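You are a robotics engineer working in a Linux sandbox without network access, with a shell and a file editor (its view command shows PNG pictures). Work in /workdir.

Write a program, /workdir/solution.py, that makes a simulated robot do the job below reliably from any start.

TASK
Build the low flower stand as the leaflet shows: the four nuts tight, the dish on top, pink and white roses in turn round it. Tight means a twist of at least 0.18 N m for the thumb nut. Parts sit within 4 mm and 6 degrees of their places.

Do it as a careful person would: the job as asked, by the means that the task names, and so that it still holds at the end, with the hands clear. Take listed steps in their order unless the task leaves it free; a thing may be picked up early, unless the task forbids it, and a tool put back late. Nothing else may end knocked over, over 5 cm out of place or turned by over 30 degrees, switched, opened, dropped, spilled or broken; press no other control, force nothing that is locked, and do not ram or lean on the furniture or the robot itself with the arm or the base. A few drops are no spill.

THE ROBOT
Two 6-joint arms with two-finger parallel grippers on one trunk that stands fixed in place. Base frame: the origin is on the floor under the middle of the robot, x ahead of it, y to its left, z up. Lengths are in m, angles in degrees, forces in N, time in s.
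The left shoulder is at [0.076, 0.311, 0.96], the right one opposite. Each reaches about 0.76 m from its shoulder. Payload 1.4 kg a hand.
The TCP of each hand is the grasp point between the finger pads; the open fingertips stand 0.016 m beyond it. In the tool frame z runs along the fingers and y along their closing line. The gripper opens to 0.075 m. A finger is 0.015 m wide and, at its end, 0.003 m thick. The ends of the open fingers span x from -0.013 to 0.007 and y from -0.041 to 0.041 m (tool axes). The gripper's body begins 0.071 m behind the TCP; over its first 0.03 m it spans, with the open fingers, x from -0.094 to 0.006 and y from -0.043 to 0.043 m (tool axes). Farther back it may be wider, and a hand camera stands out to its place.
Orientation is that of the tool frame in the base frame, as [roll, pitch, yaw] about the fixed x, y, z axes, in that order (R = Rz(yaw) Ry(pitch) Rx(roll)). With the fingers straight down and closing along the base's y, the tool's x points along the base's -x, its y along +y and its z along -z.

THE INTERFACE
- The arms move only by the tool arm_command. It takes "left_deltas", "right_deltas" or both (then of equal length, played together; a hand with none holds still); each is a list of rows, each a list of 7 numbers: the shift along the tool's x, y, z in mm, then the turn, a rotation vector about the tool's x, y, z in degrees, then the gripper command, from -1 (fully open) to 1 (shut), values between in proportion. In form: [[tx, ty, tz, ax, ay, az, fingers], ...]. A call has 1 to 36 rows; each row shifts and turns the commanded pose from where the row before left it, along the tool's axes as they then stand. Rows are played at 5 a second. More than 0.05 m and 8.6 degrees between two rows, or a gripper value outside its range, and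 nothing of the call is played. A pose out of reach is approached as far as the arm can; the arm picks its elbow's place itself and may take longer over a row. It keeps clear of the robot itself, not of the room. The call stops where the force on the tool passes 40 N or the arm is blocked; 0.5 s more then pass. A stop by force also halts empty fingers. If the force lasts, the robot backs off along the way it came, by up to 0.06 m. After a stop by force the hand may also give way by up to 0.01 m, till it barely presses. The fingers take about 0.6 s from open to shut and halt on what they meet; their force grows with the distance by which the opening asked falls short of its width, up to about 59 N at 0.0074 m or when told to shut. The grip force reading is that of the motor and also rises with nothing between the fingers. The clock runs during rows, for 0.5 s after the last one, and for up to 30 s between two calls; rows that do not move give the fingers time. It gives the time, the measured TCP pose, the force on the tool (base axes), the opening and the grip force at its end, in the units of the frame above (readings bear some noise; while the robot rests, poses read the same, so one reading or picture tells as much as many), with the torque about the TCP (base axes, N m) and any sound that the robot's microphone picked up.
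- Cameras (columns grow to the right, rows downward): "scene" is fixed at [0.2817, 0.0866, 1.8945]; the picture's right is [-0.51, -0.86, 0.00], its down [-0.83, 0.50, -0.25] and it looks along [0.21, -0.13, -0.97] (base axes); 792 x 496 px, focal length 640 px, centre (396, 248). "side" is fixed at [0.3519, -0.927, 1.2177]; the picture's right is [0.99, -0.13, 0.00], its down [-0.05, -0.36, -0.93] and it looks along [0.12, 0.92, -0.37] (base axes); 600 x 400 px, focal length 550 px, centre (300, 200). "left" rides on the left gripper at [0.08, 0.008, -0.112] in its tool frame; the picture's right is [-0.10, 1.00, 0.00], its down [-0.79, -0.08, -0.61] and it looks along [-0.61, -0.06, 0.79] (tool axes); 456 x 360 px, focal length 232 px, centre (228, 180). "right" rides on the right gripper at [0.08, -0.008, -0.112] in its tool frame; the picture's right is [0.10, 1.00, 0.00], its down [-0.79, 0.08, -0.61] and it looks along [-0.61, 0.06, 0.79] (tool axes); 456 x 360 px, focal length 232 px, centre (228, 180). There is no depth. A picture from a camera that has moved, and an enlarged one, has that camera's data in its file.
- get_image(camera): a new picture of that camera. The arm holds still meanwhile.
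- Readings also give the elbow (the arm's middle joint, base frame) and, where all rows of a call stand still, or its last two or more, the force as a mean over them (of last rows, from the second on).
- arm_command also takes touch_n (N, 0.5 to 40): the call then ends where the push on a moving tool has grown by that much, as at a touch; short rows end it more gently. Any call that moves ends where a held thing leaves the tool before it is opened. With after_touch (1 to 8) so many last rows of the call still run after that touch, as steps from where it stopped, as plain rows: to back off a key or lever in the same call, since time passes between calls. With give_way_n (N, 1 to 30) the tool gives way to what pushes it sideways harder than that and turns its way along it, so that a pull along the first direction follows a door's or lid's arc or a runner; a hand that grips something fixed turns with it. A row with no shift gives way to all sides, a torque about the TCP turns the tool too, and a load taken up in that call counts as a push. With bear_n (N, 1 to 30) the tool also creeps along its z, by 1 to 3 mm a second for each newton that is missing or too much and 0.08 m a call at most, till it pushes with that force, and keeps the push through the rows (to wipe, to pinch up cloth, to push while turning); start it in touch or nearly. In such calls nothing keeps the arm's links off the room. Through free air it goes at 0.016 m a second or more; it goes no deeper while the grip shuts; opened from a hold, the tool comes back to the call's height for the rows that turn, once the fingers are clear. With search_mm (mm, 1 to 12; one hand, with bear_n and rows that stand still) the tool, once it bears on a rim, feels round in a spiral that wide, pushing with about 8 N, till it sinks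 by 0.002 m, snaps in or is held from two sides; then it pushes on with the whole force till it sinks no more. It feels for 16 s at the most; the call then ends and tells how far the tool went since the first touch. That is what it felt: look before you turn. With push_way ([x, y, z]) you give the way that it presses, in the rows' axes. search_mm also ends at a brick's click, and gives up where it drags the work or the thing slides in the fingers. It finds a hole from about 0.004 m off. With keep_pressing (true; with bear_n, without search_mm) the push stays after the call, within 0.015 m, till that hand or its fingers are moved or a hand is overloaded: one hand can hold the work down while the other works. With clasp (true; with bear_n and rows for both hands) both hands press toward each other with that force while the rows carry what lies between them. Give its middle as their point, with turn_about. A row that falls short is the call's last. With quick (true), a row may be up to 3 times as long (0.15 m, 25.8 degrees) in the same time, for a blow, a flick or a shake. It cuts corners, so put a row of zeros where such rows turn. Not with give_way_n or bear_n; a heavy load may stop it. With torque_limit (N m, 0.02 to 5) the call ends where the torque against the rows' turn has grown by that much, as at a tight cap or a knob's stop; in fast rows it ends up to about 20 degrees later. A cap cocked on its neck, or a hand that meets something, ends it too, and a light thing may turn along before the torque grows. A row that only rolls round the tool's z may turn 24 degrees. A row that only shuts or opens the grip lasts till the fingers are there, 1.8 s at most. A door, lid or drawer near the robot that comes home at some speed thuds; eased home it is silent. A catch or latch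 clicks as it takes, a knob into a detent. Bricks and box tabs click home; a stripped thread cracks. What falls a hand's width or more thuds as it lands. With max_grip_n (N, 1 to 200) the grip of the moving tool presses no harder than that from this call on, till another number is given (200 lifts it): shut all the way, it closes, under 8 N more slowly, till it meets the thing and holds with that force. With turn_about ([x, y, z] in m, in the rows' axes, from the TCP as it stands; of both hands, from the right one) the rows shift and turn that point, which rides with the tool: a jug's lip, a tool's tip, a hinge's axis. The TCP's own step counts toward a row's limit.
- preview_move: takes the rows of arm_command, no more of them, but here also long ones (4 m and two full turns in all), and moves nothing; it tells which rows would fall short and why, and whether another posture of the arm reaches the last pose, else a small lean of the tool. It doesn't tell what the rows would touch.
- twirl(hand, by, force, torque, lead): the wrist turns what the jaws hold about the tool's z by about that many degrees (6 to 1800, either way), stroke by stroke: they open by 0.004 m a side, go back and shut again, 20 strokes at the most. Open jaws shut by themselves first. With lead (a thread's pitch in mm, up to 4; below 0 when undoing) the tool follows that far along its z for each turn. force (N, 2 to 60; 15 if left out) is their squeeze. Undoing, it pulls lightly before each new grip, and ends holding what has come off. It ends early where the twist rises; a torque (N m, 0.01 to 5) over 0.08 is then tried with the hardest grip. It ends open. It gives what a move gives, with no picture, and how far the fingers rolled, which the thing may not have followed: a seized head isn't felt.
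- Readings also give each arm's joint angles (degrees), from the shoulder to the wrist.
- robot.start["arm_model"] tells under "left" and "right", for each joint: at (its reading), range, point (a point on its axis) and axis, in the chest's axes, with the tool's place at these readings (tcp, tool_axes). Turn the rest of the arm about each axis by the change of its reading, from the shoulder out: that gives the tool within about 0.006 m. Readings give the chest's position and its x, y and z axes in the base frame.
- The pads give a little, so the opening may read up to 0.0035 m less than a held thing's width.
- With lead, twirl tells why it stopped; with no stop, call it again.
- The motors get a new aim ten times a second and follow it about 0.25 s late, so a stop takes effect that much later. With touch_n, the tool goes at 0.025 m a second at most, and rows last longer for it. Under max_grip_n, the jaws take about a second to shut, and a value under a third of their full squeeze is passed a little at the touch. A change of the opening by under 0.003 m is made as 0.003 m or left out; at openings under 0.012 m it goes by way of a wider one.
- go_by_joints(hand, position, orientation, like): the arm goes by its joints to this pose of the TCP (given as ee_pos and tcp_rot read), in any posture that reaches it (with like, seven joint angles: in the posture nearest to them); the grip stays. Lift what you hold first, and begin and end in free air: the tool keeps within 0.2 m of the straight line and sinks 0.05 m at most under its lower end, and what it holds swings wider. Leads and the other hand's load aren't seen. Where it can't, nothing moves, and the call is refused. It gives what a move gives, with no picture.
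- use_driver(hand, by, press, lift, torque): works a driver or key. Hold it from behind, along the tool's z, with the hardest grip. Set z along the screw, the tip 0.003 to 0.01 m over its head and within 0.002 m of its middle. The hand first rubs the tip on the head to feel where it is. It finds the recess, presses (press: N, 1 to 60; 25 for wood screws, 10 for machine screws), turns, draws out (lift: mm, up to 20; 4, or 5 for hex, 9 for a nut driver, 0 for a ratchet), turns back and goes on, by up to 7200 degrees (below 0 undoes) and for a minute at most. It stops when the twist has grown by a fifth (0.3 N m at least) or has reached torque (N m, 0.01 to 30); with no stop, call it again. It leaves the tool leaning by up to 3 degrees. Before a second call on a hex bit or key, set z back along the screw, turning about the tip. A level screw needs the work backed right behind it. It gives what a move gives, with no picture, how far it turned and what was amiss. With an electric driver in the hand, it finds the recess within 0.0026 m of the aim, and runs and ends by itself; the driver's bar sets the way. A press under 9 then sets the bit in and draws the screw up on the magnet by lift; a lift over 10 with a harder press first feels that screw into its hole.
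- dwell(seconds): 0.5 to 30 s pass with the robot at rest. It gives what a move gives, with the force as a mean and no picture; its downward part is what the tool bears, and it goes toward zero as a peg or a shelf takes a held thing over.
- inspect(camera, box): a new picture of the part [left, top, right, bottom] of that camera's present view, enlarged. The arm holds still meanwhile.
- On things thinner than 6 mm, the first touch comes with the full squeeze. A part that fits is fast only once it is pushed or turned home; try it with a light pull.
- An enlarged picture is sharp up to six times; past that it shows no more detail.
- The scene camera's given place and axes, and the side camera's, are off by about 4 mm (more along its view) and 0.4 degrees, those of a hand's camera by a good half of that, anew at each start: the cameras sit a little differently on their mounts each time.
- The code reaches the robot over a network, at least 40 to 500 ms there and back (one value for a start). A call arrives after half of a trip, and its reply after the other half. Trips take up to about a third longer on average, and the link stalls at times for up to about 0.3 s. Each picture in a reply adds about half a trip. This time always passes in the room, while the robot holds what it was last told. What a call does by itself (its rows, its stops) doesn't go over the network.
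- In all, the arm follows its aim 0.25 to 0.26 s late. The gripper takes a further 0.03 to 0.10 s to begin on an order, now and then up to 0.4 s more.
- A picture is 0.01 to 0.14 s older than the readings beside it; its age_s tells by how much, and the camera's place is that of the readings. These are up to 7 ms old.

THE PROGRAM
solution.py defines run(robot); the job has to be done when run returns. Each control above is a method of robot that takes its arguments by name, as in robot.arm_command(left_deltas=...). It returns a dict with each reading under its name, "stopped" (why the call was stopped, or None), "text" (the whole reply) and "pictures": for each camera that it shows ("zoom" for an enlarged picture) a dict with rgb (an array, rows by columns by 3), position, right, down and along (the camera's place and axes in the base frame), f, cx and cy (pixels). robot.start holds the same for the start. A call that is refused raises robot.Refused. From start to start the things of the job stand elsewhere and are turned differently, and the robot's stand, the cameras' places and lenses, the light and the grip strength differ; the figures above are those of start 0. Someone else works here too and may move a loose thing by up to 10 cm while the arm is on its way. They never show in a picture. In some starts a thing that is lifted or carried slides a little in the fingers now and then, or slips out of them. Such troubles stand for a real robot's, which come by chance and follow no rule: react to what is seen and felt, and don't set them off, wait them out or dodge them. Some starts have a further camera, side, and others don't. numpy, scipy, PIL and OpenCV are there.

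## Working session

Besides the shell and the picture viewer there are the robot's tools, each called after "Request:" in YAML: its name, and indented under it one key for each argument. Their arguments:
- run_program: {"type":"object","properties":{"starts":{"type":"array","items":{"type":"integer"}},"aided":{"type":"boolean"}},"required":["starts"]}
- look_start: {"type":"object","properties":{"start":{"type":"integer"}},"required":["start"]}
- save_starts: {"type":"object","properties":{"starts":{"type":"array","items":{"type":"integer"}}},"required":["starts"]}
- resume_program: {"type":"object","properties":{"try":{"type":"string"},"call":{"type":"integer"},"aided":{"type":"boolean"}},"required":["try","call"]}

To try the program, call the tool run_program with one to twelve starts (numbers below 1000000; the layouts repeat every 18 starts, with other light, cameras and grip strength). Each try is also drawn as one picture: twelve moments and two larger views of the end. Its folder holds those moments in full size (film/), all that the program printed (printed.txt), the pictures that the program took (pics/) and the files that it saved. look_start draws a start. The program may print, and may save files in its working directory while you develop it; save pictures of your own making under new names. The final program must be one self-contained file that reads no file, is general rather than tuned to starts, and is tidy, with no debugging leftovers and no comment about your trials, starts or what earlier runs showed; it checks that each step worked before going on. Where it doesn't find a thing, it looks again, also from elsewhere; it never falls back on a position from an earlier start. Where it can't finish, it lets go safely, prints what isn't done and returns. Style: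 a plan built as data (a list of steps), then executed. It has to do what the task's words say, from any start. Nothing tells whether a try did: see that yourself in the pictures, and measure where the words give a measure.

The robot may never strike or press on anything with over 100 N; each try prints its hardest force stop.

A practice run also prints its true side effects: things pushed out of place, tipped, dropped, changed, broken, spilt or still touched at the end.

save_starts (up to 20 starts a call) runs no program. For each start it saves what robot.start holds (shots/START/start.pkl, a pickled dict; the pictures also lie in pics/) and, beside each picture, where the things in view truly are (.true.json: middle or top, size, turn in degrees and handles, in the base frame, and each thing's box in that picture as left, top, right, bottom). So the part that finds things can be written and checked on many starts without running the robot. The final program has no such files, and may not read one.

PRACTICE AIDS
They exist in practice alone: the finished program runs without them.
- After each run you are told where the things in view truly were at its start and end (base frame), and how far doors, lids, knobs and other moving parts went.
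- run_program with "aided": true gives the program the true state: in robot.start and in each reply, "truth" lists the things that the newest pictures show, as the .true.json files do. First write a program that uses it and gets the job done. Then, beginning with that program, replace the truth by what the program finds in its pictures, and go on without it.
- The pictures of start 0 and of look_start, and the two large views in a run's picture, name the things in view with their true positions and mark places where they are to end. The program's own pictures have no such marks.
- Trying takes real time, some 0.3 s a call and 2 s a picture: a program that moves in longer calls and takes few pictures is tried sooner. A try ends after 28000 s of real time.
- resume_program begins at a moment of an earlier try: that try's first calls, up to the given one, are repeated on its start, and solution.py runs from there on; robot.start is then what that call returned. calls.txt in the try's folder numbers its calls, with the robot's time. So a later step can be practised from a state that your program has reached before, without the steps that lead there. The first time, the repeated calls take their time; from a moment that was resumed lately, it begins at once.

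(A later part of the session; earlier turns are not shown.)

```bash
cd /workdir; cat dev/work.py
```

```text
# ---------------------------------------------------------------- taking and placing

# Where on the fingers (tool x, z) the part's axis lies and how high on the part (mm), its width there and
# the opening to come with (mm), the squeeze and the part's weight (N), the tilts that may be used (degrees),
# the angle after which the part looks the same (degrees), how far it is lifted free, and how far it can
# slide in the fingers without leaving them (mm).
Grip = collections.namedtuple("Grip", "pinch height width opening squeeze weight tilts period lift slide")
STEP = 7.5
AZIMUTHS = np.arange(0, 360, STEP)
GRIPS = {
    "post": Grip((0, 3), 82, 12, 30, 59, 0.6, range(61, 77, 3), 90, 51, 50),
    "plate": Grip((6, 13), 7, 36, 56, 59, 2.7, range(35, 56, 3), 90, 35, 8),
    "nut": Grip((6, 14), 5, 25, 42, 25, 0.7, range(30, 56, 5), STEP, 25, 0),
    "dish": Grip((0, 3), 92, 40, 55, 30, 2.6, range(45, 76, 5), 45, 30, 0),
    "rose": Grip((0, 6), 47, 38, 50, 15, 0.1, range(40, 76, 5), STEP, 35, 0),
}
FALLEN = {
    "post": GRIPS["post"]._replace(pinch=(-2, 13), tilts=range(61, 121, 6)),
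    "nut": GRIPS["nut"]._replace(pinch=(0, 10), height=7, tilts=range(-54, 140, 8)),
    "rose": GRIPS["rose"]._replace(tilts=range(40, 140, 8)),
}


def hold(grip, azimuth, tilt):
    """The hand's pose in the frame of the part that it holds, from angles in degrees."""
    R = hand(azimuth * DEG, tilt * DEG, np.zeros(3))[:3, :3]
    return pose(R, (UP * grip.height - R @ (grip.pinch[0], 0, grip.pinch[1])) * MM)


def backed(T, distance):
    return shifted(T, -distance * T[:3, 2])


def around(p, radius, low, high):
    return p + np.array([(a * radius, b * radius, z) for a, b in CORNERS for z in (low, high)])


def astray(part):
    """Whether a part is loose, but doesn't stand on the table."""
    return not part.holder and (lean_of(part.T) > 3 * DEG or part.p[2] > TABLE + 2 * MM)


def release_pose(part, place, grasp):
    """The pose in which a part is let go at a place. On the table it lies, or leans as far as the hand needs."""
    if place[2, 3] > TABLE + 1 * MM:
        return place
    tilt = math.atan2(-grasp[2, 0], -grasp[2, 2]) / DEG
    lean = tilt - np.clip(tilt - RESTS[part.name][0], -25, 48 if part.name in FALLEN else 80)
    return part.shape.rested(place[:3, :3] @ rot(grasp[:3, 1] * lean * DEG), place[:3, 3] + UP * 3 * MM * (abs(lean) > 1))


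class Handling:
    """Chooses how to hold parts, takes them, and brings them to a pose."""

    def __init__(self, room):
        self.room = room
        self.whim = 0.0  # how much chance has a say in the choice of a grasp, so that a new try differs from the last

    def ease(self, arm, part, H, opening):
        """How easily the hand gets to H, where it holds the part, and away: 0 or less if not at all."""
        grip, room = GRIPS[part.name], self.room
        halfway, lifted, highest = (shifted(H, UP * rise * MM) for rise in (grip.lift / 2, grip.lift, grip.lift + grip.slide))
        if any(arm.chain.leeway(arm.chain.angles(X)) < 0 for X in (H, lifted)):
            return -1.0
        qs = [arm.solve(X) for X in (H, backed(H, 0.02), backed(H, 0.05), halfway, lifted)]
        leeway = min(arm.chain.leeway(q) for q in qs)
        if leeway < 2 * DEG:
            return -1.0
        gap = room.clearance(arm, qs, opening * MM, [part] + room.other(arm).bodies, False,
                             slack=grip.height < 10 or H[2, 3] < TABLE + 0.025).min()
        ease = min(gap / (10 * MM), leeway / (12 * DEG), 1.0) + 0.1 * gap / 0.03 + 0.1 * leeway
        ease *= 1 if arm.chain.leeway(arm.solve(highest)) > 2 * DEG else 0.7
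        return ease * DICE.uniform(1 - self.whim, 1) if gap > 0 else -1.0

    def headroom(self, arm, H):
        """How far the hand can rise straight from H, up to the length by which its part may slide."""
        rises = np.linspace(0, GRIPS[arm.held.name].slide * MM, 6)
        qs = [arm.solve(shifted(H, UP * rise)) for rise in rises[1:]]
        gaps = self.room.clearance(arm, qs, arm.opening, self.room.other(arm).bodies, False)
        return rises[np.argmin([arm.chain.leeway(q) > 2 * DEG and gap > 4 * MM for q, gap in zip(qs, gaps)] + [False])]

    def arcs(self, arm, nut, place, grasp):
        """From each azimuth, how many degrees a hand with this grasp can turn a nut at that place clockwise."""
        qs = {i: arm.solve(spun(place, azimuth) @ grasp) for i, azimuth in enumerate(AZIMUTHS)}
        qs = {i: q for i, q in qs.items() if arm.chain.leeway(q) > 4 * DEG}
        free = np.zeros(len(AZIMUTHS), bool)
        if qs:
            free[list(qs)] = self.room.clearance(arm, list(qs.values()), 46 * MM, [nut] + self.room.other(arm).bodies,
                                                 False, 0.012, True) > 6 * MM
        return STEP * np.array([min(np.argmin(np.roll(free, -i - 1)[::-1]) - 1, 20) for i in range(len(free))])

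    def placings(self, arm, part, place, grasp, turns):
        """How easily a hand with this grasp holds the part at the place, turned by each of these angles."""
        eases = np.array([self.ease(arm, part, release_pose(part, spun(place, turn), grasp) @ grasp, GRIPS[part.name].width + 10)
                          for turn in turns])
        if part.name == "nut" and place[2, 3] > TABLE + 0.1:
            return np.minimum(1.5 * eases, self.arcs(arm, part, place, grasp) / 150)
        return eases

    def choose(self, arm, part, T, place):
        """The easiest grasp that takes the part from T to the place, after its ease."""
        usual, best = GRIPS[part.name], (-1.0, None)
        grip = FALLEN.get(part.name, usual) if lean_of(T) > 45 * DEG else usual
        azimuths = AZIMUTHS[AZIMUTHS % (90 if part.name == "post" else STEP) == 0]
        for tilt in grip.tilts:
            liking, grasps = 1 - 0.008 * abs(tilt - usual.tilts[0]), [hold(grip, azimuth, tilt) for azimuth in azimuths]
            taking = np.array([self.ease(arm, part, T @ grasp, grip.opening) for grasp in grasps])
            if taking.max() * liking > max(best[0], 0):
                placing = self.placings(arm, part, place, grasps[0], azimuths)
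                placing = np.array([placing[(azimuths - azimuth) % grip.period == 0].max() for azimuth in azimuths])
                eases = liking * np.minimum(taking, placing) * (0.8 + 0.2 * np.maximum(taking, placing).clip(0, 1))
                best = max(best, (eases.max(), grasps[np.argmax(eases)]), key=lambda option: option[0])
        return best

    def handiest(self, parts, place):
        """Of all ways to bring one of these parts to the place: the best one's ease, grasp, arm and part."""
        options = []
        for arm, part in sorted(itertools.product(self.room.arms, parts), key=lambda pair: norm(pair[0].chain.origin - pair[1].p)):
            options.append((*self.choose(arm, part, part.T, place), arm, part))
            if options[-1][0] > 0.5 + self.whim:
                break
        return max(options, key=lambda option: option[0])

    def facing(self, arm, place):
        """The held part's pose at the place, turned by whole periods to where the arm holds it most easily, or None."""
        turns, grasp = np.arange(0, 360, GRIPS[arm.held.name].period), inv(arm.held.seat)
        eases = self.placings(arm, arm.held, place, grasp, turns)
        return release_pose(arm.held, spun(place, turns[np.argmax(eases)]), grasp) if eases.max() > 0 else None

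    def holding(self):
        return next((arm for arm in self.room.arms if arm.held), None)

    def fetch(self, parts, place):
        """Get one of these parts into a hand that can bring it to the place. Returns the arm and the part's goal."""
        parts = list(filter(astray, parts)) or parts
        for _ in range(5):
            arm = self.holding()
            if not arm:
                ease, grasp, arm, part = self.handiest(parts, place)
                LOG('fetch', part.name, arm.side, round(ease, 2), part.p, None if grasp is None else round(math.atan2(-grasp[2, 0], -grasp[2, 2]) / DEG))
                if ease <= 0:
                    self.relay(parts, place)
                    continue
                self.take(arm, part, grasp)
            goal = self.facing(arm, place)
            if goal is not None:
                return arm, goal
            self.relay([arm.held], place)
        raise Trouble(f"no arm can bring a {parts[0].name} to its place")

    def relay(self, parts, place=None):
        """Set one of these parts down on the table, where an arm can take it on to the place."""
        room, arm = self.room, self.holding()
        for T in room.free_places(parts[0])[:60:2]:
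            if place is None or RESTS[parts[0].name][0] or any(self.choose(taker, parts[0], T, place)[0] > 0.1 for taker in room.arms):
                if not self.holding():
                    ease, grasp, arm, part = self.handiest(parts, T)
                    if ease <= 0:
                        continue
                    LOG('relay grasp', arm.side, round(ease, 2), round(math.atan2(-grasp[2, 0], -grasp[2, 2]) / DEG))
                    self.take(arm, part, grasp)
                goal = self.facing(arm, T)
                if goal is not None:
                    LOG('RELAY', arm.held.name, goal[:3, 3], round(lean_of(goal) / DEG))
                    return self.set_down(arm, goal)
        raise Trouble(f"no arm can bring a {parts[0].name} to its place")

    def set_down(self, arm, goal):
        """Let the held part down on the table, and see where it has come to rest."""
        room, part = self.room, arm.held
        room.travel(arm, shifted(goal, UP * (0.02 + arm.slide * max(goal[2, 2], 0))) @ inv(part.seat))
        room.look([arm], None, {part: doubt(2, 2)})
        self.sink(arm, goal, 1.0)
        self.let_go(arm, None)
        part.lost = True
        room.review()

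    def grip(self, arm, part, grasp):
        """Close in on a part by the hand's own camera, and shut the fingers on it."""
        room, grip = self.room, GRIPS[part.name]
        room.park(room.other(arm))
        arm.open_to(grip.opening * MM)
        room.travel(arm, backed(part.T @ grasp, 0.05))
        rack = part.holder if part.holder and part.holder.name in CONTENTS else part
        free = {rack: doubt(3, 4, 3, 3) if astray(part) else doubt(2, 1, 0.01, 0.01)}
        free.setdefault(part, doubt(0.7, 1, 0.01, 0.5))
        for distance in (0.015, 0):
            counts = room.look([arm], around(np.append((part.T @ grasp)[:2, 3] if astray(part) else part.p[:2], part.p[2]), 0.06, 0, 0.1), free)
            seen, found = np.sum([tally(counts, body=body) for body in room.family(rack)], axis=0)
            if found < max(8, (0.25 if part.name == "nut" else 0.4) * seen):
                part.lost = not part.holder
                raise Trouble(f"the {part.name} is not where it was")
            arm.glide(backed(part.T @ grasp, distance))
        arm.settle(part.T @ grasp, 1.5 * MM)
        LOG('settle miss', twist_to(arm.hand.T, part.T @ grasp) / U, arm.trim / DEG)
        arm.shut(grip.squeeze)
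        LOG('shut', arm.opening, arm.reply[arm.side + '_gripper_force'], twist_to(arm.hand.T, part.T @ grasp) / U)
        if abs(arm.opening - (grip.width - 1) * MM) > 4 * MM:
            raise Trouble(f"the {part.name} is not between the fingers")
        part.T = shifted(part.T, -arm.hand.T[:3, 1] * apply(inv(arm.hand.T), apply(part.T, UP * grip.height * MM))[1])
        arm.carry(part, grip)

    def take(self, arm, part, grasp):
        self.grip(arm, part, grasp)
        lifted = shifted(arm.hand.T, UP * GRIPS[part.name].lift * MM)
        arm.glide(shifted(lifted, UP * self.headroom(arm, lifted)), 0.006)
        LOG('lifted', arm.opening, arm.reply[arm.side + '_gripper_force'])

    def sight(self, arm, points, unsure=1.0):
        """Measure the held part against the stand round these points, from both hands. Returns whether it shows."""
        room = self.room
        counts = room.look([arm, room.other(arm)], points, {arm.held: doubt(1.2 * unsure, unsure)})
        seen, found = np.sum([tally(counts, body=body) for body in room.outlined(room.named("base")[0])], axis=0)
        if found < 0.35 * seen:
            raise Trouble("the stand is not where it was")
        seen, found = tally(counts, body=arm.held)
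        return found > max(12, 0.45 * seen)

    def allow_for_slide(self, arm):
        """See whether a post has slid in the fingers; what looks so is checked before another background."""
        post, room = arm.held, self.room
        slide = room.slide_of(arm) if post.name == "post" else 0.0
        if 4 * MM < slide < math.inf:
            step = 0.015 * unit(np.cross(UP, post.p - room.other(arm).camera.p))
            for T in [T for T in (shifted(post.T, step), shifted(post.T, -step)) if self.fits(arm, T)][:1]:
                arm.glide(T @ inv(post.seat))
                slide = min(slide, room.slide_of(arm))
            post.T = post.T @ upright(-UP * max(slide, 0))
            LOG('SLID', slide)

    def check_hold(self, arm, points):
        """See how the held part lies in the fingers."""
        self.allow_for_slide(arm)
        if not (self.sight(arm, points, 2) or self.room.find_swung(arm) and self.sight(arm, points, 2)):
            raise Trouble(f"the {arm.held.name} is not seen in the fingers")

    def fits(self, arm, T):
        """Whether the arm can hold its part at T."""
        q = arm.solve(T @ inv(arm.held.seat))
        return arm.chain.leeway(q) > 2 * DEG and self.room.clearance(arm, [q], arm.opening, load=False, slack=True)[0] > 2 * MM

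    def carry(self, arm, T, points):
        """Bring the held part to T, high enough to clear the stand had it slid, with the other hand's camera on these points."""
        arm.slide = self.headroom(arm, T @ inv(arm.held.seat))
        self.room.travel(arm, shifted(T, UP * arm.slide) @ inv(arm.held.seat))
        if arm.held.name == "post":
            self.room.watch(arm, points)
            self.allow_for_slide(arm)
            if self.fits(arm, T):
                arm.glide(T @ inv(arm.held.seat))
        self.room.watch(arm, points)
        self.check_hold(arm, points)

    def hover(self, arm, T, points, within):
        """Bring the held part to T, in free air, by what both hands' cameras show."""
        part = arm.held
        if not self.fits(arm, T):
            raise Trouble(f"the {part.name} lies badly in the fingers")
        arm.glide(T @ inv(part.seat), 0.005)
        for _ in range(5):
            arm.settle(T @ inv(part.seat), within, 3, part.seat)
            self.sight(arm, points)
            miss = twist_to(part.T, T)
            LOG('hover', miss / U, arm.trim / DEG)
            if norm(miss[:2]) < 1.3 * within and abs(miss[2]) < 3.5 * MM and norm(miss[3:]) < 1.3 * DEG:
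                return
        if norm(miss[:2]) > 3 * within or abs(miss[2]) > 7 * MM:
            raise Trouble(f"the {part.name} does not come to rest over its place")

    def press(self, arm, steps):
< truncated lines 273-363 >
...f.let_go(arm, holder)
        part.T = goal
        seen, found = tally(room.look([arm, room.other(arm)], points, {part: doubt(1.0, 1.0)}), body=part)
        LOG('left', part.name, found, seen)
        if found < 0.3 * seen or not self.sits(part, goal, 1.5):
            part.ride(None)
            raise Trouble(f"the {part.name} has not stayed in its place")
        part.T = spun(goal, wrap(yaw_of(part.T) - yaw_of(goal)) / DEG * (part.name == "dish"))

    def take_stock(self):
        """Find the things, and how the hands and their cameras truly lie."""
        room = self.room
        for arm in room.arms:
            room.park(arm)
            room.find_fingers(arm)
        room.survey()
        for arm in room.arms:
            room.calibrate(arm)
        self.sockets = sorted(SOCKETS, key=lambda socket: -norm(apply(self.base.T, socket)[:2]))

    def fit_post(self, number):
        """Set a post's lowest corner into the socket, push it into the socket's corner, and stand it up there."""
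        place = self.on_base(self.sockets[number] + UP * SOCKET_FLOOR)
        if self.fitted("post", place):
            return
        arm, goal = self.fetch(self.loose("post"), place)
        post, mouth = arm.held, shifted(goal, UP * (SOCKET_TOP - SOCKET_FLOOR))
        points = around(mouth[:3, 3], 0.02, -0.02, 0.06)
        self.carry(arm, shifted(mouth, UP * 0.015), points)

        def leaning(corner, inside, lean, height):
            R = rot(np.cross(UP, unit(corner)) * lean * DEG)
            return pose(R @ mouth[:3, :3], mouth[:3, 3] + (corner * (6 - inside) + UP * height - R @ corner * 6) * MM)

        corners = sorted((mouth[:3, :3] @ (a, b, 0) for a, b in CORNERS), key=lambda way: way @ arm.hand.T[:3, 2])
        for corner in [way for way in corners if self.fits(arm, leaning(way, 3, 10, 2))][:2] * 2:
            self.hover(arm, leaning(corner, 3, 10, 3), points, 1.5 * MM)
            self.press(arm, [(leaning(corner, 3, 10, -1), -1.5 * s * UP) for s in (0.3, 0.6, 1, 1, 1)]
                       + [(leaning(corner, 3 - 3 * s, 10, -2), 1.3 * s * corner - 1.5 * UP) for s in (0.2, 0.4, 0.6, 0.8, 1, 1, 1, 1)]
                       + [(leaning(corner, 0, 10 - 10 * s, -3), (1.3 - 0.5 * s) * corner - (1.5 + s) * UP) for s in np.linspace(0.1, 1, 10)]
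                       + [(leaning(corner, 0, 0, -5), s * corner - 2.5 * UP) for s in (0.55, 0.3, 0, 0, 0)])
            miss = twist_to(mouth, post.T)
            LOG('entered', miss / U)
            if miss[2] < -5 * MM and norm(miss[:2]) < 4.5 * MM:
                self.sink(arm, goal, 4)
                if self.sight(arm, points) and self.sits(post, goal):
                    return self.leave(arm, self.base, goal, points)
            self.raise_to(arm, shifted(mouth, UP * 0.014), points)
        raise Trouble("the post does not go into its socket")

    def lay_plate(self):
        place = self.on_base(UP * (SOCKET_FLOOR + SHOULDER))
        if not self.fitted("plate", place):
            arm, goal = self.fetch(self.loose("plate"), place)
            points = around(goal[:3, 3], 0.085, -0.04, 0.03)
            self.carry(arm, shifted(goal, UP * 0.026), points)
            self.lower(arm, goal, STUD_TIP - SHOULDER, points, 3)
            self.leave(arm, self.base, goal, points)

    def start_nut(self, place):
        """Set a nut on its stud and give it its first turn. Returns the arm, which is still round the nut."""
        arm, goal = self.fetch(self.loose("nut"), shifted(place, UP * THREAD))
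        nut, points = arm.held, around(place[:3, 3], 0.03, -0.02, 0.03)
        self.carry(arm, shifted(goal, UP * 0.02), points)
        self.lower(arm, goal, STUD_TIP - SHOULDER - PLATE_TOP - THREAD, points, 1.5)
        grasp = inv(nut.seat)
        path = self.swing(arm, goal, grasp, 0, -max(self.arcs(arm, nut, goal, grasp)[0], STEP))
        self.make_room(arm, path)
        arm.follow(path, force=-1.5 * UP)
        arm.release(self.base)
        nut.T = goal
        return arm

    def swing(self, arm, T, grasp, start, end):
        return [arm.solve(spun(T, azimuth) @ grasp) for azimuth in np.linspace(start, end, int(abs(end - start) / 8) + 2)]

    def make_room(self, arm, path):
        if self.room.clearance(arm, path, 46 * MM, self.room.things, False).min() < 15 * MM:
            self.room.park(self.room.other(arm))

    def nut_height(self, arm, nut, place):
        """How far the nut stands above its seat."""
        nut.T, helper = upright((*place[:2, 3], nut.p[2])), self.room.other(arm)
        for unsure in (1.5, 4):
            counts = self.room.look([arm] + [helper] * (not self.room.parked(helper)), around(place[:3, 3], 0.04, -0.03, 0.03),
                                    {nut: doubt(unsure / 3, 1, unsure)})
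            seen, found = tally(counts, body=nut)
            LOG('height', twist_to(place, nut.T)[:5] / U[:5], seen, found)
            if found > max(10, 0.4 * seen):
                return nut.p[2] - place[2, 3]
        nut.ride(None)
        raise Trouble("the nut is not seen on its stud")

    def best_stroke(self, arms, nut, place):
        """The longest stroke on a nut: its arc, arm, grasp and first pose."""
        grip, level, strokes = GRIPS["nut"]._replace(pinch=(5, 15)), shifted(place, UP * 1 * MM), []
        for arm, tilt in itertools.product(arms, grip.tilts):
            arcs = self.arcs(arm, nut, level, hold(grip, 0, tilt))
            strokes.append((arcs.max(), arm, hold(grip, 0, tilt), spun(level, AZIMUTHS[np.argmax(arcs)])))
        return max(strokes, key=lambda stroke: stroke[0] * DICE.uniform(1 - self.whim, 1))

    def screw_nut(self, number):
        """Run a nut down in light strokes, and tighten it with the hardest grip."""
        room, place = self.room, self.on_base(self.sockets[number] + UP * (SOCKET_FLOOR + SHOULDER + PLATE_TOP))
        starter = None if self.fitted("nut", place) else self.start_nut(place)
        nut = self.fitted("nut", place)
        arc, arm, grasp, start = self.best_stroke(room.arms, nut, place)
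        if starter and self.best_stroke([starter], nut, place)[0] >= 0.7 * arc:
            arc, arm, grasp, start = self.best_stroke([starter], nut, place)
        LOG('arc', arm.side, round(math.atan2(-grasp[2, 0], -grasp[2, 2]) / DEG), round(wrap(yaw_of(start)) / DEG), arc)
        if arc < 3 * STEP:
            raise Trouble("no hand has room to turn the nut")
        if arm is not starter or arm.hand.T[2, 0] > -0.3:
            self.withdraw()
            arm.open_to(46 * MM)
            entry = max((spun(start, -turn) @ grasp for turn in np.arange(0, arc, STEP)), key=lambda H: self.ease(arm, nut, H, 46))
            room.travel(arm, backed(entry, 0.04))
            self.nut_height(arm, nut, place)
            arm.glide(entry)
        self.make_room(arm, self.swing(arm, start, grasp, 0, -arc))
        height = nut.p[2] - place[2, 3]
        for stroke in range(int(10 * 360 / arc)):
            if stroke % 4 == 3:
                height = self.nut_height(arm, nut, place)
            arm.open_to(46 * MM, later=True)
            ahead = apply(inv(start), arm.hand.p + arm.hand.T[:3, 2])
            path = self.swing(arm, start, grasp, (math.atan2(ahead[1], ahead[0]) / DEG - 90) % -360 + 90, 0)
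            arm.follow(path, 0.06, quick=True, max_grip_n=200)
            LOG('back', twist_to(arm.pose_at(path[-1]), arm.hand.T) / U, arm.trim / DEG)
            arm.learn_trim(path[-1])
            arm.get_in_step(anyway=norm(arm.hand.p - arm.pose_at(path[-1])[:3, 3]) > 7 * MM)
            if height > 0.2 * MM:
                turn, starting = min(arc, 360 * height / PITCH), height > THREAD - 1 * MM
                arm.open_to((GRIPS["nut"].width - 2.5) * MM, later=True)
                path = self.swing(arm, start, grasp, 0, -turn)
                arm.follow(path, 0.033 if starting else 0.05, force=-(1.5 if starting else 0.3) * UP, quick=not starting)
                LOG('stroke', stroke, twist_to(arm.pose_at(path[-1]), arm.hand.T) / U, arm.wrench, arm.opening, arm.reply[arm.side + '_gripper_force'])
                height -= PITCH * turn / 360
                nut.T = shifted(place, UP * max(height, 0))
            elif self.tighten(arm, self.swing(arm, start, grasp, 0, -arc)):
                break
        else:
            raise Trouble("the nut does not get tight")
        arm.open_to(46 * MM)
        arm.glide(backed(arm.hand.T, 0.05))
        if abs(self.nut_height(arm, nut, place)) > 1.5 * MM:
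            raise Trouble("the nut is not down on the plate")
        nut.T = place

    def tighten(self, arm, path):
        """Turn along the path bit by bit with the hardest grip. Returns whether the twist has shown the nut tight."""
        arm.open_to(0, later=True)
        twists = []
        for q in path[1:]:
            if arm.play([q + arm.offset(q)]):
                return False
            LOG('  twist', arm.wrench, twist_to(arm.pose_at(q), arm.hand.T) / U, arm.opening)
            if arm.wrench[5] > TIGHT:
                arm.shiver(q, size=1.0, rows=6)
                LOG('  shivered', arm.wrench, twist_to(arm.pose_at(q), arm.hand.T) / U)
                twists.append(arm.wrench[5])
                if max(twists) > TIGHT or sum(twist > FAIRLY_TIGHT for twist in twists) > 1:
                    return True
        return False

    def set_dish(self):
        plate = self.room.named("plate")[0]
        place = plate.T @ upright(UP * PLATE_TOP)
        if not self.fitted("dish", place):
            arm, goal = self.fetch(self.loose("dish"), place)
            points = around(goal[:3, 3], 0.075, -0.01, 0.09)
            self.carry(arm, shifted(goal, UP * 0.036), points)
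            self.lower(arm, goal, BOSS_TOP - PLATE_TOP, points, 3)
            self.leave(arm, plate, goal, points)

    def square_dish(self):
        """The dish's pose, turned by whole holes to where its axes come nearest to the base's."""
        dish = self.room.named("dish")[0]
        return spun(dish.T, 45 * round(wrap(yaw_of(self.base.T) - yaw_of(dish.T)) / (45 * DEG)))

    def rose_place(self, number):
        return self.square_dish() @ upright(HOLES[number] + UP * (FOAM - STEM_DEPTH))

    def plant_rose(self, tint, number):
        room, dish = self.room, self.room.named("dish")[0]
        if not self.fitted("rose", self.rose_place(number)):
            arm, goal = self.fetch(self.loose("rose", tint), self.rose_place(number))
            seat, points = inv(dish.T) @ goal, around(goal[:3, 3], 0.04, 0.01, 0.09)
            self.carry(arm, shifted(goal, UP * (STEM_DEPTH + 0.012)), points)
            room.look([arm, room.other(arm)], around(dish.p, 0.085, -0.02, 0.09), {dish: doubt(0.5, 1.0, 0.01, 0.01)})
            LOG('dish', dish.p, wrap(yaw_of(dish.T) - yaw_of(self.base.T), 45 * DEG) / DEG)
            self.lower(arm, dish.T @ seat, STEM_DEPTH, points, 2)
            self.leave(arm, dish, dish.T @ seat, points)

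    def check_top(self):
        """Look the top over from both hands. Set in anew a rose that doesn't sit, and turn the dish true."""
        room, dish = self.room, self.room.named("dish")[0]
        points = around(dish.p, 0.085, -0.02, 0.1)
        for _ in range(4):
            for tint, number in ROSES:
                self.plant_rose(tint, number)
            for arm in room.arms:
                room.glance(arm, dish.p + UP * 0.03, 32, 0.3)
            seen, found = tally(room.look(room.arms, points, {dish: doubt(0.5, 2, 0.01, 0.01)}), body=dish)
            if found < max(40, 0.4 * seen):
                raise Trouble("the dish is not seen on the plate")
            seats = {rose: rose.seat for rose in room.named("rose")}
            counts = room.look(room.arms, points, {rose: doubt(1, 1, 2) for rose in seats})
            for rose, seat in seats.items():
                seen, found = tally(counts, body=rose)
                LOG('top rose', found, seen)
                if seen > 25 and (found < 0.2 * seen or not self.sits(rose, dish.T @ seat, 2)):
                    rose.ride(None)
                else:
                    rose.seat = seat
            error = wrap(yaw_of(self.base.T) - yaw_of(self.square_dish())) / DEG
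            LOG('top', error)
            if not all(rose.holder for rose in seats):
                room.review()
            elif abs(error) > 2:
                self.turn_dish(spun(dish.T, error), points)
            else:
                return
        raise Trouble("the top does not come right")

    def turn_dish(self, goal, points):
        """Turn the dish on its boss by the flower in its middle."""
        dish, plate = self.room.named("dish")[0], self.room.named("plate")[0]
        ease, grasp, arm, _ = self.handiest([dish], goal)
        if ease <= 0:
            raise Trouble("no hand has room to turn the dish")
        self.grip(arm, dish, grasp)
        arm.load = 0.0
        arm.shiver(arm.solve(upright(dish.p, yaw_of(goal)) @ inv(dish.seat)))
        self.let_go(arm, plate)
        dish.T = goal

    def do(self, action, *details):
        """Do a step; where it goes wrong, clear the view, look round and try another way. Returns whether it is done."""
        for attempt in range(8):
            self.whim = min(0.2 * attempt, 0.6)
            try:
                if attempt:
                    self.withdraw()
                if self.sockets:
                    self.room.review()
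                if attempt % 3 == 0 and attempt and self.holding():
                    self.relay([self.holding().held])
                action(self, *details)
                return True
            except (Trouble, self.room.robot.Refused, ValueError) as trouble:
                LOG('TROUBLE', trouble, '' if isinstance(trouble, Trouble) else __import__('traceback').format_exc())
                print("Trouble:", trouble)
        return False

    def clear_away(self):
        """Set down what is still in a hand, and park both."""
        self.withdraw()
        if self.holding():
            self.relay([self.holding().held])
            self.withdraw()


ROSES = [("pink", number) for number in (0, 2, 4, 6)] + [("white", number) for number in (1, 3, 5, 7)]
PLAN = [
    ("finding the things", Builder.take_stock),
    *[(f"post {number + 1}", Builder.fit_post, number) for number in range(4)],
    ("the plate", Builder.lay_plate),
    *[(f"nut {number + 1}", Builder.screw_nut, number) for number in range(4)],
    ("the dish", Builder.set_dish),
    *[(f"the {tint} rose in hole {number + 1}", Builder.plant_rose, tint, number) for tint, number in ROSES],
    ("the last check", Builder.check_top),
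]


def run(robot):
    builder = Builder(Room(robot))
    undone = list(itertools.dropwhile(lambda step: builder.do(*step[1:]), PLAN))
    for thing in builder.room.things:
        thing.lost = False
    if not builder.do(Builder.clear_away):
        print("The hands are not clear.")
    print("Not done: " + ", ".join(step[0] for step in undone) if undone else "The flower stand is built.")
```

```bash
cd /workdir; sed -n 270,366p dev/work.py
```

```text
            raise Trouble(f"the {part.name} does not come to rest over its place")

    def press(self, arm, steps):
        """Go through (part pose, force) steps, pushing at the held part's foot."""
        seat = arm.held.seat
        if arm.bear([(T @ inv(seat), force) for T, force in steps], seat[:3, 3]):
            raise Trouble(f"the {arm.held.name} met something")

    def sink(self, arm, goal, force):
        """Let the held part down to its goal, press it home, and ease off."""
        part = arm.held
        heights = np.linspace(part.p[2] - goal[2, 3], 0, int(abs(part.p[2] - goal[2, 3]) / (3 * MM)) + 2)
        self.press(arm, [(shifted(goal, UP * z), -1.0 * UP) for z in heights] + [(goal, -force * s * UP) for s in (0.6, 1, 1, 1, 1)])
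        LOG('sunk', twist_to(goal, part.T) / U)
        arm.load = 0.0
        self.press(arm, [(shifted(goal, UP * (part.p[2] - goal[2, 3])), -force * s * UP) for s in (0.6, 0.3, 0.1, 0.1, 0.1)])

    def dips(self, arm, mouth):
        """Whether the held part goes past this pose under the lightest of pushes."""
        self.press(arm, [(shifted(mouth, -UP * depth * MM), np.zeros(3)) for depth in (-2, 0, 1, 2, 3, 4, 5, 6, 7, 8, 9, 9, 9)])
        LOG('dipped', twist_to(mouth, arm.held.T) / U)
        return arm.held.p[2] < mouth[2, 3] - 4 * MM

    def sits(self, part, goal, leniency=1.0):
        miss = twist_to(goal, part.T) / leniency
        LOG('sits', part.name, miss * leniency / U)
        return norm(miss[:2]) < 2.5 * MM and -3.5 * MM < miss[2] < 1.8 * MM and norm(miss[3:5]) < 2.5 * DEG

    def raise_to(self, arm, T, points):
        """After a miss, lift the held part straight up to the height of T."""
        arm.load = GRIPS[arm.held.name].weight
        for _ in range(2):
            arm.glide(shifted(arm.hand.T, UP * max(T[2, 3] - arm.held.p[2], 0)), 0.005)
            self.check_hold(arm, points)
            if arm.held.p[2] > T[2, 3] - 5 * MM:
                break

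    def lower(self, arm, goal, height, points, force):
        """Let the held part down from that height onto its goal. A part that a miss would upset is tried lightly first."""
        part, mouth = arm.held, shifted(goal, UP * height)
        for aside in [np.zeros(3)] * 2 + [1.1 * MM * heading(angle * DEG) for angle in (0, 120, 240)]:
            self.hover(arm, shifted(mouth, aside + UP * 4 * MM), points, 1.0 * MM)
            if part.name != "rose" or self.dips(arm, shifted(mouth, aside)):
                self.sink(arm, goal, force)
                if self.sight(arm, points) and self.sits(part, goal):
                    return
            self.raise_to(arm, shifted(mouth, UP * 0.009), points)
        raise Trouble(f"the {part.name} does not go onto its place")

    def let_go(self, arm, holder):
        width = GRIPS[arm.held.name].width
        arm.release(holder)
        arm.open_to((width + 10) * MM)
        arm.glide(backed(arm.hand.T, 0.05))

    def withdraw(self):
        """Take both hands clear of the things, and the empty ones out of the way."""
        room = self.room
        for arm in sorted(room.arms, key=lambda arm: room.clearance(arm, [arm.q], arm.opening)[0]):
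            arm.trim, arm.load = np.zeros(6), GRIPS[arm.held.name].weight if arm.held else 0.0
            arm.get_in_step(anyway=True)
            if not arm.held and arm.opening > WIDE * (1 - arm.fingers) / 2 + 1.5 * MM:
                arm.open_to(arm.opening + 10 * MM)
            if room.clearance(arm, [arm.q], arm.opening)[0] < 5 * MM:
                arm.glide(shifted(arm.hand.T, UP * GRIPS[arm.held.name].lift * MM) if arm.held else backed(arm.hand.T, 0.04))
            room.park(arm)


# ---------------------------------------------------------------- the steps of the leaflet

class Builder(Handling):
    """Each step leaves alone what is done already, so that it can be tried again."""

    sockets = ()

    @property
    def base(self):
        return self.room.named("base")[0]

    def loose(self, name, tint=None):
        """The parts of a kind that are not yet in the stand."""
        return [part for part in self.room.named(name) if self.base not in part.lineage() and part.tint == tint]

    def fitted(self, name, place):
        """The part of that kind that the stand has at this place, or None."""
        return next((part for part in self.room.family(self.base) if part.name == name and norm(part.p - place[:3, 3]) < 0.015), None)

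    def on_base(self, offset):
        return self.base.T @ upright(offset)

    def leave(self, arm, holder, goal, points):
        """Let go of the part, and see that it stays at its goal."""
        room, part = self.room, arm.held
        self.let_go(arm, holder)
        part.T = goal
        seen, found = tally(room.look([arm, room.other(arm)], points, {part: doubt(1.0, 1.0)}), body=part)
        LOG('left', part.name, found, seen)
```

```bash
cd /workdir; sed -n 1,260p dev/room.py
```

```text
# ---------------------------------------------------------------- what stands where

ON_TABLE = doubt(5, 4, 0.01, 0.01)
DICE = np.random.default_rng(0)
CONTENTS = {"post rack": ("post", POST_SLOTS), "rose rack": ("rose", ROSE_SLOTS)}


class Room:
    """The things on the table, as the cameras show them."""

    def __init__(self, robot):
        self.robot, self.things, self.tabletop, self.earlier = robot, [], None, None
        self.arms = [Arm(robot, "left"), Arm(robot, "right")]
        self.scene = Body("scene", None, camera_pose(robot.start["pictures"]["scene"]))
        self.lenses = {camera: View(robot.start["pictures"][camera.name], camera)
                       for camera in [self.scene] + [arm.camera for arm in self.arms]}

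    def named(self, name):
        return [thing for thing in self.things if thing.name == name]

    def marks(self):
        """The things whose edges are known well enough to measure by."""
        return [thing for thing in self.things if thing.name != "leaflet" and not thing.lost]

    def other(self, arm):
        return self.arms[arm is self.arms[0]]

    def view(self, camera, points=None, border=12):
        """A new picture, enlarged to these points if there are any."""
        screens = [arm.hand for arm in self.arms] + [arm.links for arm in self.arms if arm.camera is not camera]
        if points is None:
            return View(self.robot.get_image(camera=camera.name)["pictures"][camera.name], camera, screens)
        lens = self.lenses[camera]
        pixels = np.clip(lens.project(np.array(points)), 0, lens.size)
        half = lens.size / 2 * np.clip(((np.ptp(pixels, axis=0) + 2 * border) / lens.size).max(), 1 / 6, 1)
        middle = np.clip((pixels.min(0) + pixels.max(0)) / 2, half, lens.size - half)
        box = np.round(np.concatenate([middle - half, middle + half])).astype(int).tolist()
        return View(self.robot.inspect(camera=camera.name, box=box)["pictures"]["zoom"], camera, screens)

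    def close_up(self, camera, things, border=12):
        return self.view(camera, np.vstack([apply(thing.T, thing.shape.surface) for thing in things]), border)

    def family(self, thing):
        return [body for body in self.things if thing in body.lineage()]

    def add(self, name):
        thing = Body(name, SHAPES[name], upright((0, 0, 0)))
        part, slots = CONTENTS.get(name, (None, []))
        self.things += [thing] + [Body(part, SHAPES[part], upright(slot), thing) for slot in slots]
        return thing

    def outlined(self, thing):
        """A thing and what rides on it, but for the roses, whose petals have no set outline."""
        return [body for body in self.family(thing) if body is thing or body.name != "rose"]

    def find(self, thing, view, where=True):
        """Look for a thing that stands on the table. Returns whether it was found."""
        family, first, results = self.family(thing), thing.T, []
        for score, thing.T in spot(view, thing.name, [body for body in self.things if body not in family], where):
            turns = (0,) if thing.name == "nut" else range(-20, 25, 5) if thing.name == "dish" else (-3, 0, 3)
            seen, found = seek(view, thing, ON_TABLE, self.outlined(thing), self.things, view.pixels(10 * MM, thing.p),
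                               [spun(thing.T, turn) for turn in turns], 2)
            results.append((score + found / (seen + 1) * (0.3 if thing.name == "nut" else 1), thing.T))
        score, T = max(results, key=lambda result: result[0], default=(0, None))
        LOG('find', thing.name, np.round([r[0] for r in results], 2))
        thing.lost = score < (0.85 if thing.name == "nut" else 1.15)
        thing.T = first if thing.lost else T
        return not thing.lost

    def survey(self):
        """Find everything on the table, and the scene camera's height over the table with it."""
        view, given, self.things = self.view(self.scene), self.scene.p, []
        for name in ["dish", "base", "plate", "rose rack", "post rack"] + 4 * ["nut"]:
            self.find(self.add(name), view)
        loose = [thing for thing in self.things if not thing.holder]
        if sum(thing.lost for thing in loose) > 5:
            raise Trouble("the kit is not to be seen")
        middle = np.mean([thing.p for thing in loose if thing.name != "nut" and not thing.lost], axis=0)
        if not self.find(self.add("leaflet"), view, (norm(GRID) > norm(middle[:2])) & (norm(GRID - middle[:2]) < 0.5)):
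            self.things.pop()
        for thing in [thing for thing in loose if thing.lost]:
            if not any(self.find(thing, other) for other in self.look_round(middle, [(55, 0.45), (40, 0.45)])):
                raise Trouble(f"the {thing.name} is not to be seen")
        self.park_both()
        views = [self.close_up(self.scene, self.family(thing)) for thing in loose if thing.name != "nut"]
        views.append(self.close_up(self.scene, self.named("nut")))
        free = {self.scene: doubt(4, 0.4, height=20), **{thing: ON_TABLE for thing in loose}}
        counts = fit(views, [thing for thing in self.marks() if thing.name != "rose"], self.things, free, (6, 4, 3, 2, 1.5, 1.2))
        LOG('survey', [(t.name, tally(counts, body=t)) for t in loose], (self.scene.p - given) / MM)
        SHOW('survey', views, self.things)
        for arm in self.arms:
            arm.errors[11] += (self.scene.p - given)[2] / 2
        self.sort_roses()
        self.map_table(view)
        self.earlier = view.smooth

    def map_table(self, view):
        """List points on the tabletop, each with its distance from the edge: what shows dark or lies among the things."""
        points = np.dstack([GRID, np.full(GRID.shape[:2], TABLE)])
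        dark, cells = tints(view.colours(view.project(points)))["dark"][::4, ::4] > 0.5, points[::4, ::4].reshape(-1, 3)
        rim = ConvexHull(np.vstack([apply(thing.T, thing.shape.surface)[:, :2] for thing in self.marks()])).equations
        among = ((cells[:, :2] @ rim[:, :2].T + rim[:, 2]).max(1) < 0).reshape(dark.shape)
        dark &= (view.shows(cells, [TRUNK]) & (norm(cells[:, :2]) > 0.32)).reshape(dark.shape)
        areas = cv2.connectedComponents((dark | among).astype(np.uint8), connectivity=4)[1]
        depths = math.dist(*cells[:2]) * cv2.distanceTransform((areas == areas[among][0]).astype(np.uint8), cv2.DIST_L2, 5)
        self.tabletop = cells.reshape(*dark.shape, 3), depths

    def sort_roses(self):
        """The four reddest roses are the pink ones."""
        roses = self.named("rose")
        view, crown = self.close_up(self.scene, roses), np.pad(circle(9, 12), ((0, 0), (0, 1)), constant_values=54) * MM
        colours = np.array([np.median(view.colours(view.project(apply(rose.T, crown))), axis=0) for rose in roses])
        redness = (colours[:, 0] - colours[:, 1]) / colours.sum(1)
        LOG('redness', redness * 100)
        for rose, value in zip(roses, redness):
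            rose.tint = "pink" if value > np.median(redness) else "white"

    def overview(self):
        self.park_both()
        return self.view(self.scene)

    def review(self):
        """Find anew the things that are no longer where they were."""
        view, complete = self.overview(), True
        for thing in [thing for thing in self.things if not (thing.holder or thing.name == "leaflet" or self.still_there(view, thing))]:
            complete &= (self.search if thing.name in RESTS else self.find_again)(self.overview(), thing)
            if thing.lost:
                raise Trouble(f"a {thing.name} is nowhere to be seen")
        if complete:
            self.earlier = view.smooth

    def still_there(self, view, thing):
        """Whether a thing shows where it was, in this picture or a closer one, or too little of that place shows."""
        if thing.lost:
            return False
        seat, family = thing.seat, self.outlined(thing)
        seen, found = tally(fit([view], family, self.things, {thing: doubt(1.5, 0.4, 0.01, 0.01)}, (1.5, 1.2)))
        thing.seat = seat
        if seen >= 30 and found > 0.7 * seen:
            return True
        closer = self.close_up(self.scene, family)
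        seen, found = seek(closer, thing, doubt(5, 1, 0.01, 0.01), family, self.things, closer.pixels(7 * MM, thing.p))
        shows = found > (0.5 if thing.name in RESTS else 0.6) * seen
        if thing.name != "nut" or found < 0.6 * seen: LOG('  closer', thing.name, found, seen, twist_to(seat, thing.seat) / U)
        if seen < 30 or not shows:
            thing.seat = seat
        return seen < 30 or shows

    def find_again(self, view, thing):
        """Look for the base or a rack, with what it holds, near where it was."""
        before, family = thing.T, self.outlined(thing)
        guesses = [min((spun(T, turn) for turn in range(0, 360, LOOKS[thing.name][2])), key=lambda T: norm(twist_to(before, T)))
                   for _, T in spot(view, thing.name, [], norm(GRID - thing.p[:2]) < 0.16)]
        seek(view, thing, doubt(50, 15, 0.01, 0.01), family, self.things, view.pixels(0.11, thing.p),
             guesses + [spun(before, turn) for turn in range(-30, 31, 3)], 4)
        seen, found = tally(fit([self.close_up(self.scene, family)], family, self.things, {thing: ON_TABLE}, (6, 4, 3, 2, 1.5, 1.2)))
        LOG('FIND AGAIN', thing.name, twist_to(before, thing.T) / U, found, seen)
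        if found < max(40, 0.55 * seen):
            thing.T = before
        return thing.T is not before

    def search(self, view, part):
        """Look for a loose part on the open table, then where the scene has changed, then by its colour from both hands."""
        base, known = self.named("base")[0], [thing for thing in self.things if thing is not part and not thing.lost]

        def leads():
            yield view, 100 * (1 - tints(view.smooth)["dark"]), known
            yield view, norm(view.smooth - self.earlier), [thing for thing in known if thing.name in ("nut", "post")]
            for other in self.look_round(base.p, [(25, 0.33), (50, 0.4)]) if part.lost else ():
                tinted = 100 * ramp(np.ptp(other.smooth, axis=2) / (other.smooth.mean(2) + 10), 0.3, 0.6)
                yield other, tinted, [thing for thing in known if thing is not base]

        before = best = (0.52, part.T)
        for lead in leads():
            best, part.T = max(best, self.search_in(*lead, part), key=lambda match: match[0]), before[1]
            if best[0] > 0.62:
                break
        part.T, part.lost = best[1], part.lost and best is before
        return best is not before

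    def search_in(self, view, oddness, cover, part):
        """The best match for a part at the oddest places of the tabletop that these things don't cover."""
        grid = np.stack(np.meshgrid(*(np.arange(2, n, 4) for n in view.size)), -1)
        ground, (cells, depths) = view.on_level(grid, TABLE + 1 * MM).reshape(-1, 3), self.tabletop
        open_ground = (KDTree(cells[depths > 0.015]).query(ground)[0] < 0.012) & view.shows(ground, cover, -1)
        nearness = open_ground / (1 + (norm(ground[:, :2] - part.p[:2]) / 0.35) ** 2)
        oddness = np.float32(np.minimum(oddness, 100) * cv2.resize(nearness.reshape(grid.shape[:2]), oddness.shape[::-1]))
        size = view.pixels(part.shape.size, np.append(part.p[:2], TABLE))
        oddness = cv2.GaussianBlur(oddness, (0, 0), size / 2.5) - 0.7 * cv2.GaussianBlur(oddness, (0, 0), size)
        results, least = [(0, None)], max(oddness.max() / 3, 3)
        while len(results) < 7 and oddness.max() > least and max(share for share, _ in results) < 0.75:
            pixel = cv2.minMaxLoc(oddness)[3]
            LOG('  peak', pixel, round(oddness.max(), 1))
            cv2.circle(oddness, pixel, int(1.3 * size), 0, -1)
            results.append(self.identify(view, pixel, part))
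        share, T = max(results, key=lambda result: result[0])
        LOG('SEARCH', part.name, view.camera.name, np.round([r[0] for r in results], 2), None if T is None else (T[:3, 3].round(3), round(lean_of(T) / DEG)))
        return share, T

    def identify(self, view, pixel, part):
        """How well the part, in any way that it rests, matches what shows at that pixel; and its pose there."""
        others, shape = [thing for thing in self.things if thing is not part and not thing.lost], part.shape
        ray = np.linspace(view.camera.p, view.on_level(pixel, TABLE), 800)
        blocked = np.min([thing.shape.clearance(apply(inv(thing.T), ray), 0.01) for thing in others], axis=0) < 0
        floor = ray[np.argmax(blocked), 2] if blocked.any() else TABLE
        middle = view.on_level(pixel, floor + np.ptp(shape.surface[:, 2]) / 2 * (shape.size < 0.09))
        closer = self.view(view.camera, middle + 1.9 * shape.size * FACETS)
        spins = range(0, {"plate": 90, "dish": 45}.get(part.name, 1), 6)
        results = [(0.0, None)]
        for level, lean in itertools.product({floor, TABLE} if shape.size > 0.05 else [floor], RESTS[part.name]):
            for bearing in range(0, 360 if lean % 180 else 1, 30):
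                guesses = [shape.rested(rot(UP * (bearing + turn) * DEG) @ rot((0, lean * DEG, 0)) @ rot(UP * spin * DEG),
                                        np.append(middle[:2], level)) for turn in ((0, -10, 10) if lean else (0,)) for spin in spins]
                part.T = guesses[0]
                unsure = doubt(30, 8, 0.1 * shape.size / MM, 6) if lean else doubt(30, 8, 0.01, 0.01)
                seen, found = seek(closer, part, unsure, [part], self.things, closer.pixels(0.7 * shape.size, middle), guesses, 1 if lean else 3)
                points = apply(part.T, shape.surface)
                if found > 15 and min(thing.shape.clearance(apply(inv(thing.T), points), 0.01).min() for thing in others) > -5 * MM:
                    results.append((found / (seen + 4) - 0.04 * (lean > 0), part.T))
        LOG('  identify', pixel, round(floor - TABLE, 3), [(round(r[0], 2), round(lean_of(r[1]) / DEG)) for r in sorted(results[1:], key=lambda r: -r[0])[:5]])
        if results[1:]: part.T = max(results, key=lambda r: r[0])[1]; SHOW('identify', [closer], [part], self.things)
        return max(results, key=lambda result: result[0])

    def free_places(self, part):
        """Poses on the table with room round them for the part, the handiest for both arms first."""
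        cells, depths = (values[::3, ::3] for values in self.tabletop)
        needed = max(part.shape.size + 0.005, 0.05)
        spots = cells[depths > needed] + 0.01 * UP
        for thing in self.things:
            if thing is not part:
                spots = spots[thing.shape.clearance(apply(inv(thing.T), spots), needed) > needed]
        spots = sorted(spots, key=lambda p: sum(max(norm(p - arm.chain.origin), 0.5) ** 2 for arm in self.arms))
        return [upright((x, y, TABLE)) for x, y, _ in spots]

    def slide_of(self, arm):
        """How far a held post has slid down: the other hand follows its colour to its end. Infinite if none shows."""
        post, helper, seat, depths = arm.held, self.other(arm), arm.held.seat, np.arange(-10, 70, 0.5) * MM
        view, slide = self.view(helper.camera, apply(post.T, [UP * 0.06, -UP * depths[-1]]), 25), math.inf
        if self.lock(helper, view):
            seek(view, post, doubt(2, 0.5, 0.01, 1.5), [post], self.things, view.pixels(6 * MM, post.p))
            axis, across = apply(post.T, np.outer(depths, -UP)), unit(np.cross(post.T[:3, 2], post.p - view.camera.p))
            strip = cv2.blur(view.colours(view.project(axis[:, None] + np.outer(np.linspace(-5, 5, 21) * MM, across))), (1, 4))
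            steps = np.percentile(norm(strip[8:] - strip[:-8]) / (strip[:-8].mean(2) + 40), 75, axis=1)
            first = np.argmax(steps > 0.14)
            end = first + np.argmax(steps[first:first + 10]) + 4
            if steps[first] > 0.14 and view.shows(axis[:end], [thing for thing in self.things if thing is not post]).all():
                slide = depths[end]
            LOG('slide', round(depths[end] / MM, 1), round(slide / MM, 1), round(steps[end - 4], 2))
            if slide > 4 * MM: SHOW('slid', [view], [post], self.things)
        post.seat, helper.hand.T = seat, helper.pose_at(helper.q)
        return slide

    def find_swung(self, arm):
        """Look from the other hand for a held part that has swung in the fingers. Returns whether it is found."""
        part, helper, seat = arm.held, self.other(arm), arm.held.seat
        view, seen, found = self.close_up(helper.camera, [part], 30), 0, 0
        if self.lock(helper, view):
            guesses = [arm.hand.T @ pose(rot((0, swing * DEG, 0)), np.zeros(3)) @ seat for swing in range(-42, 43, 6)]
```

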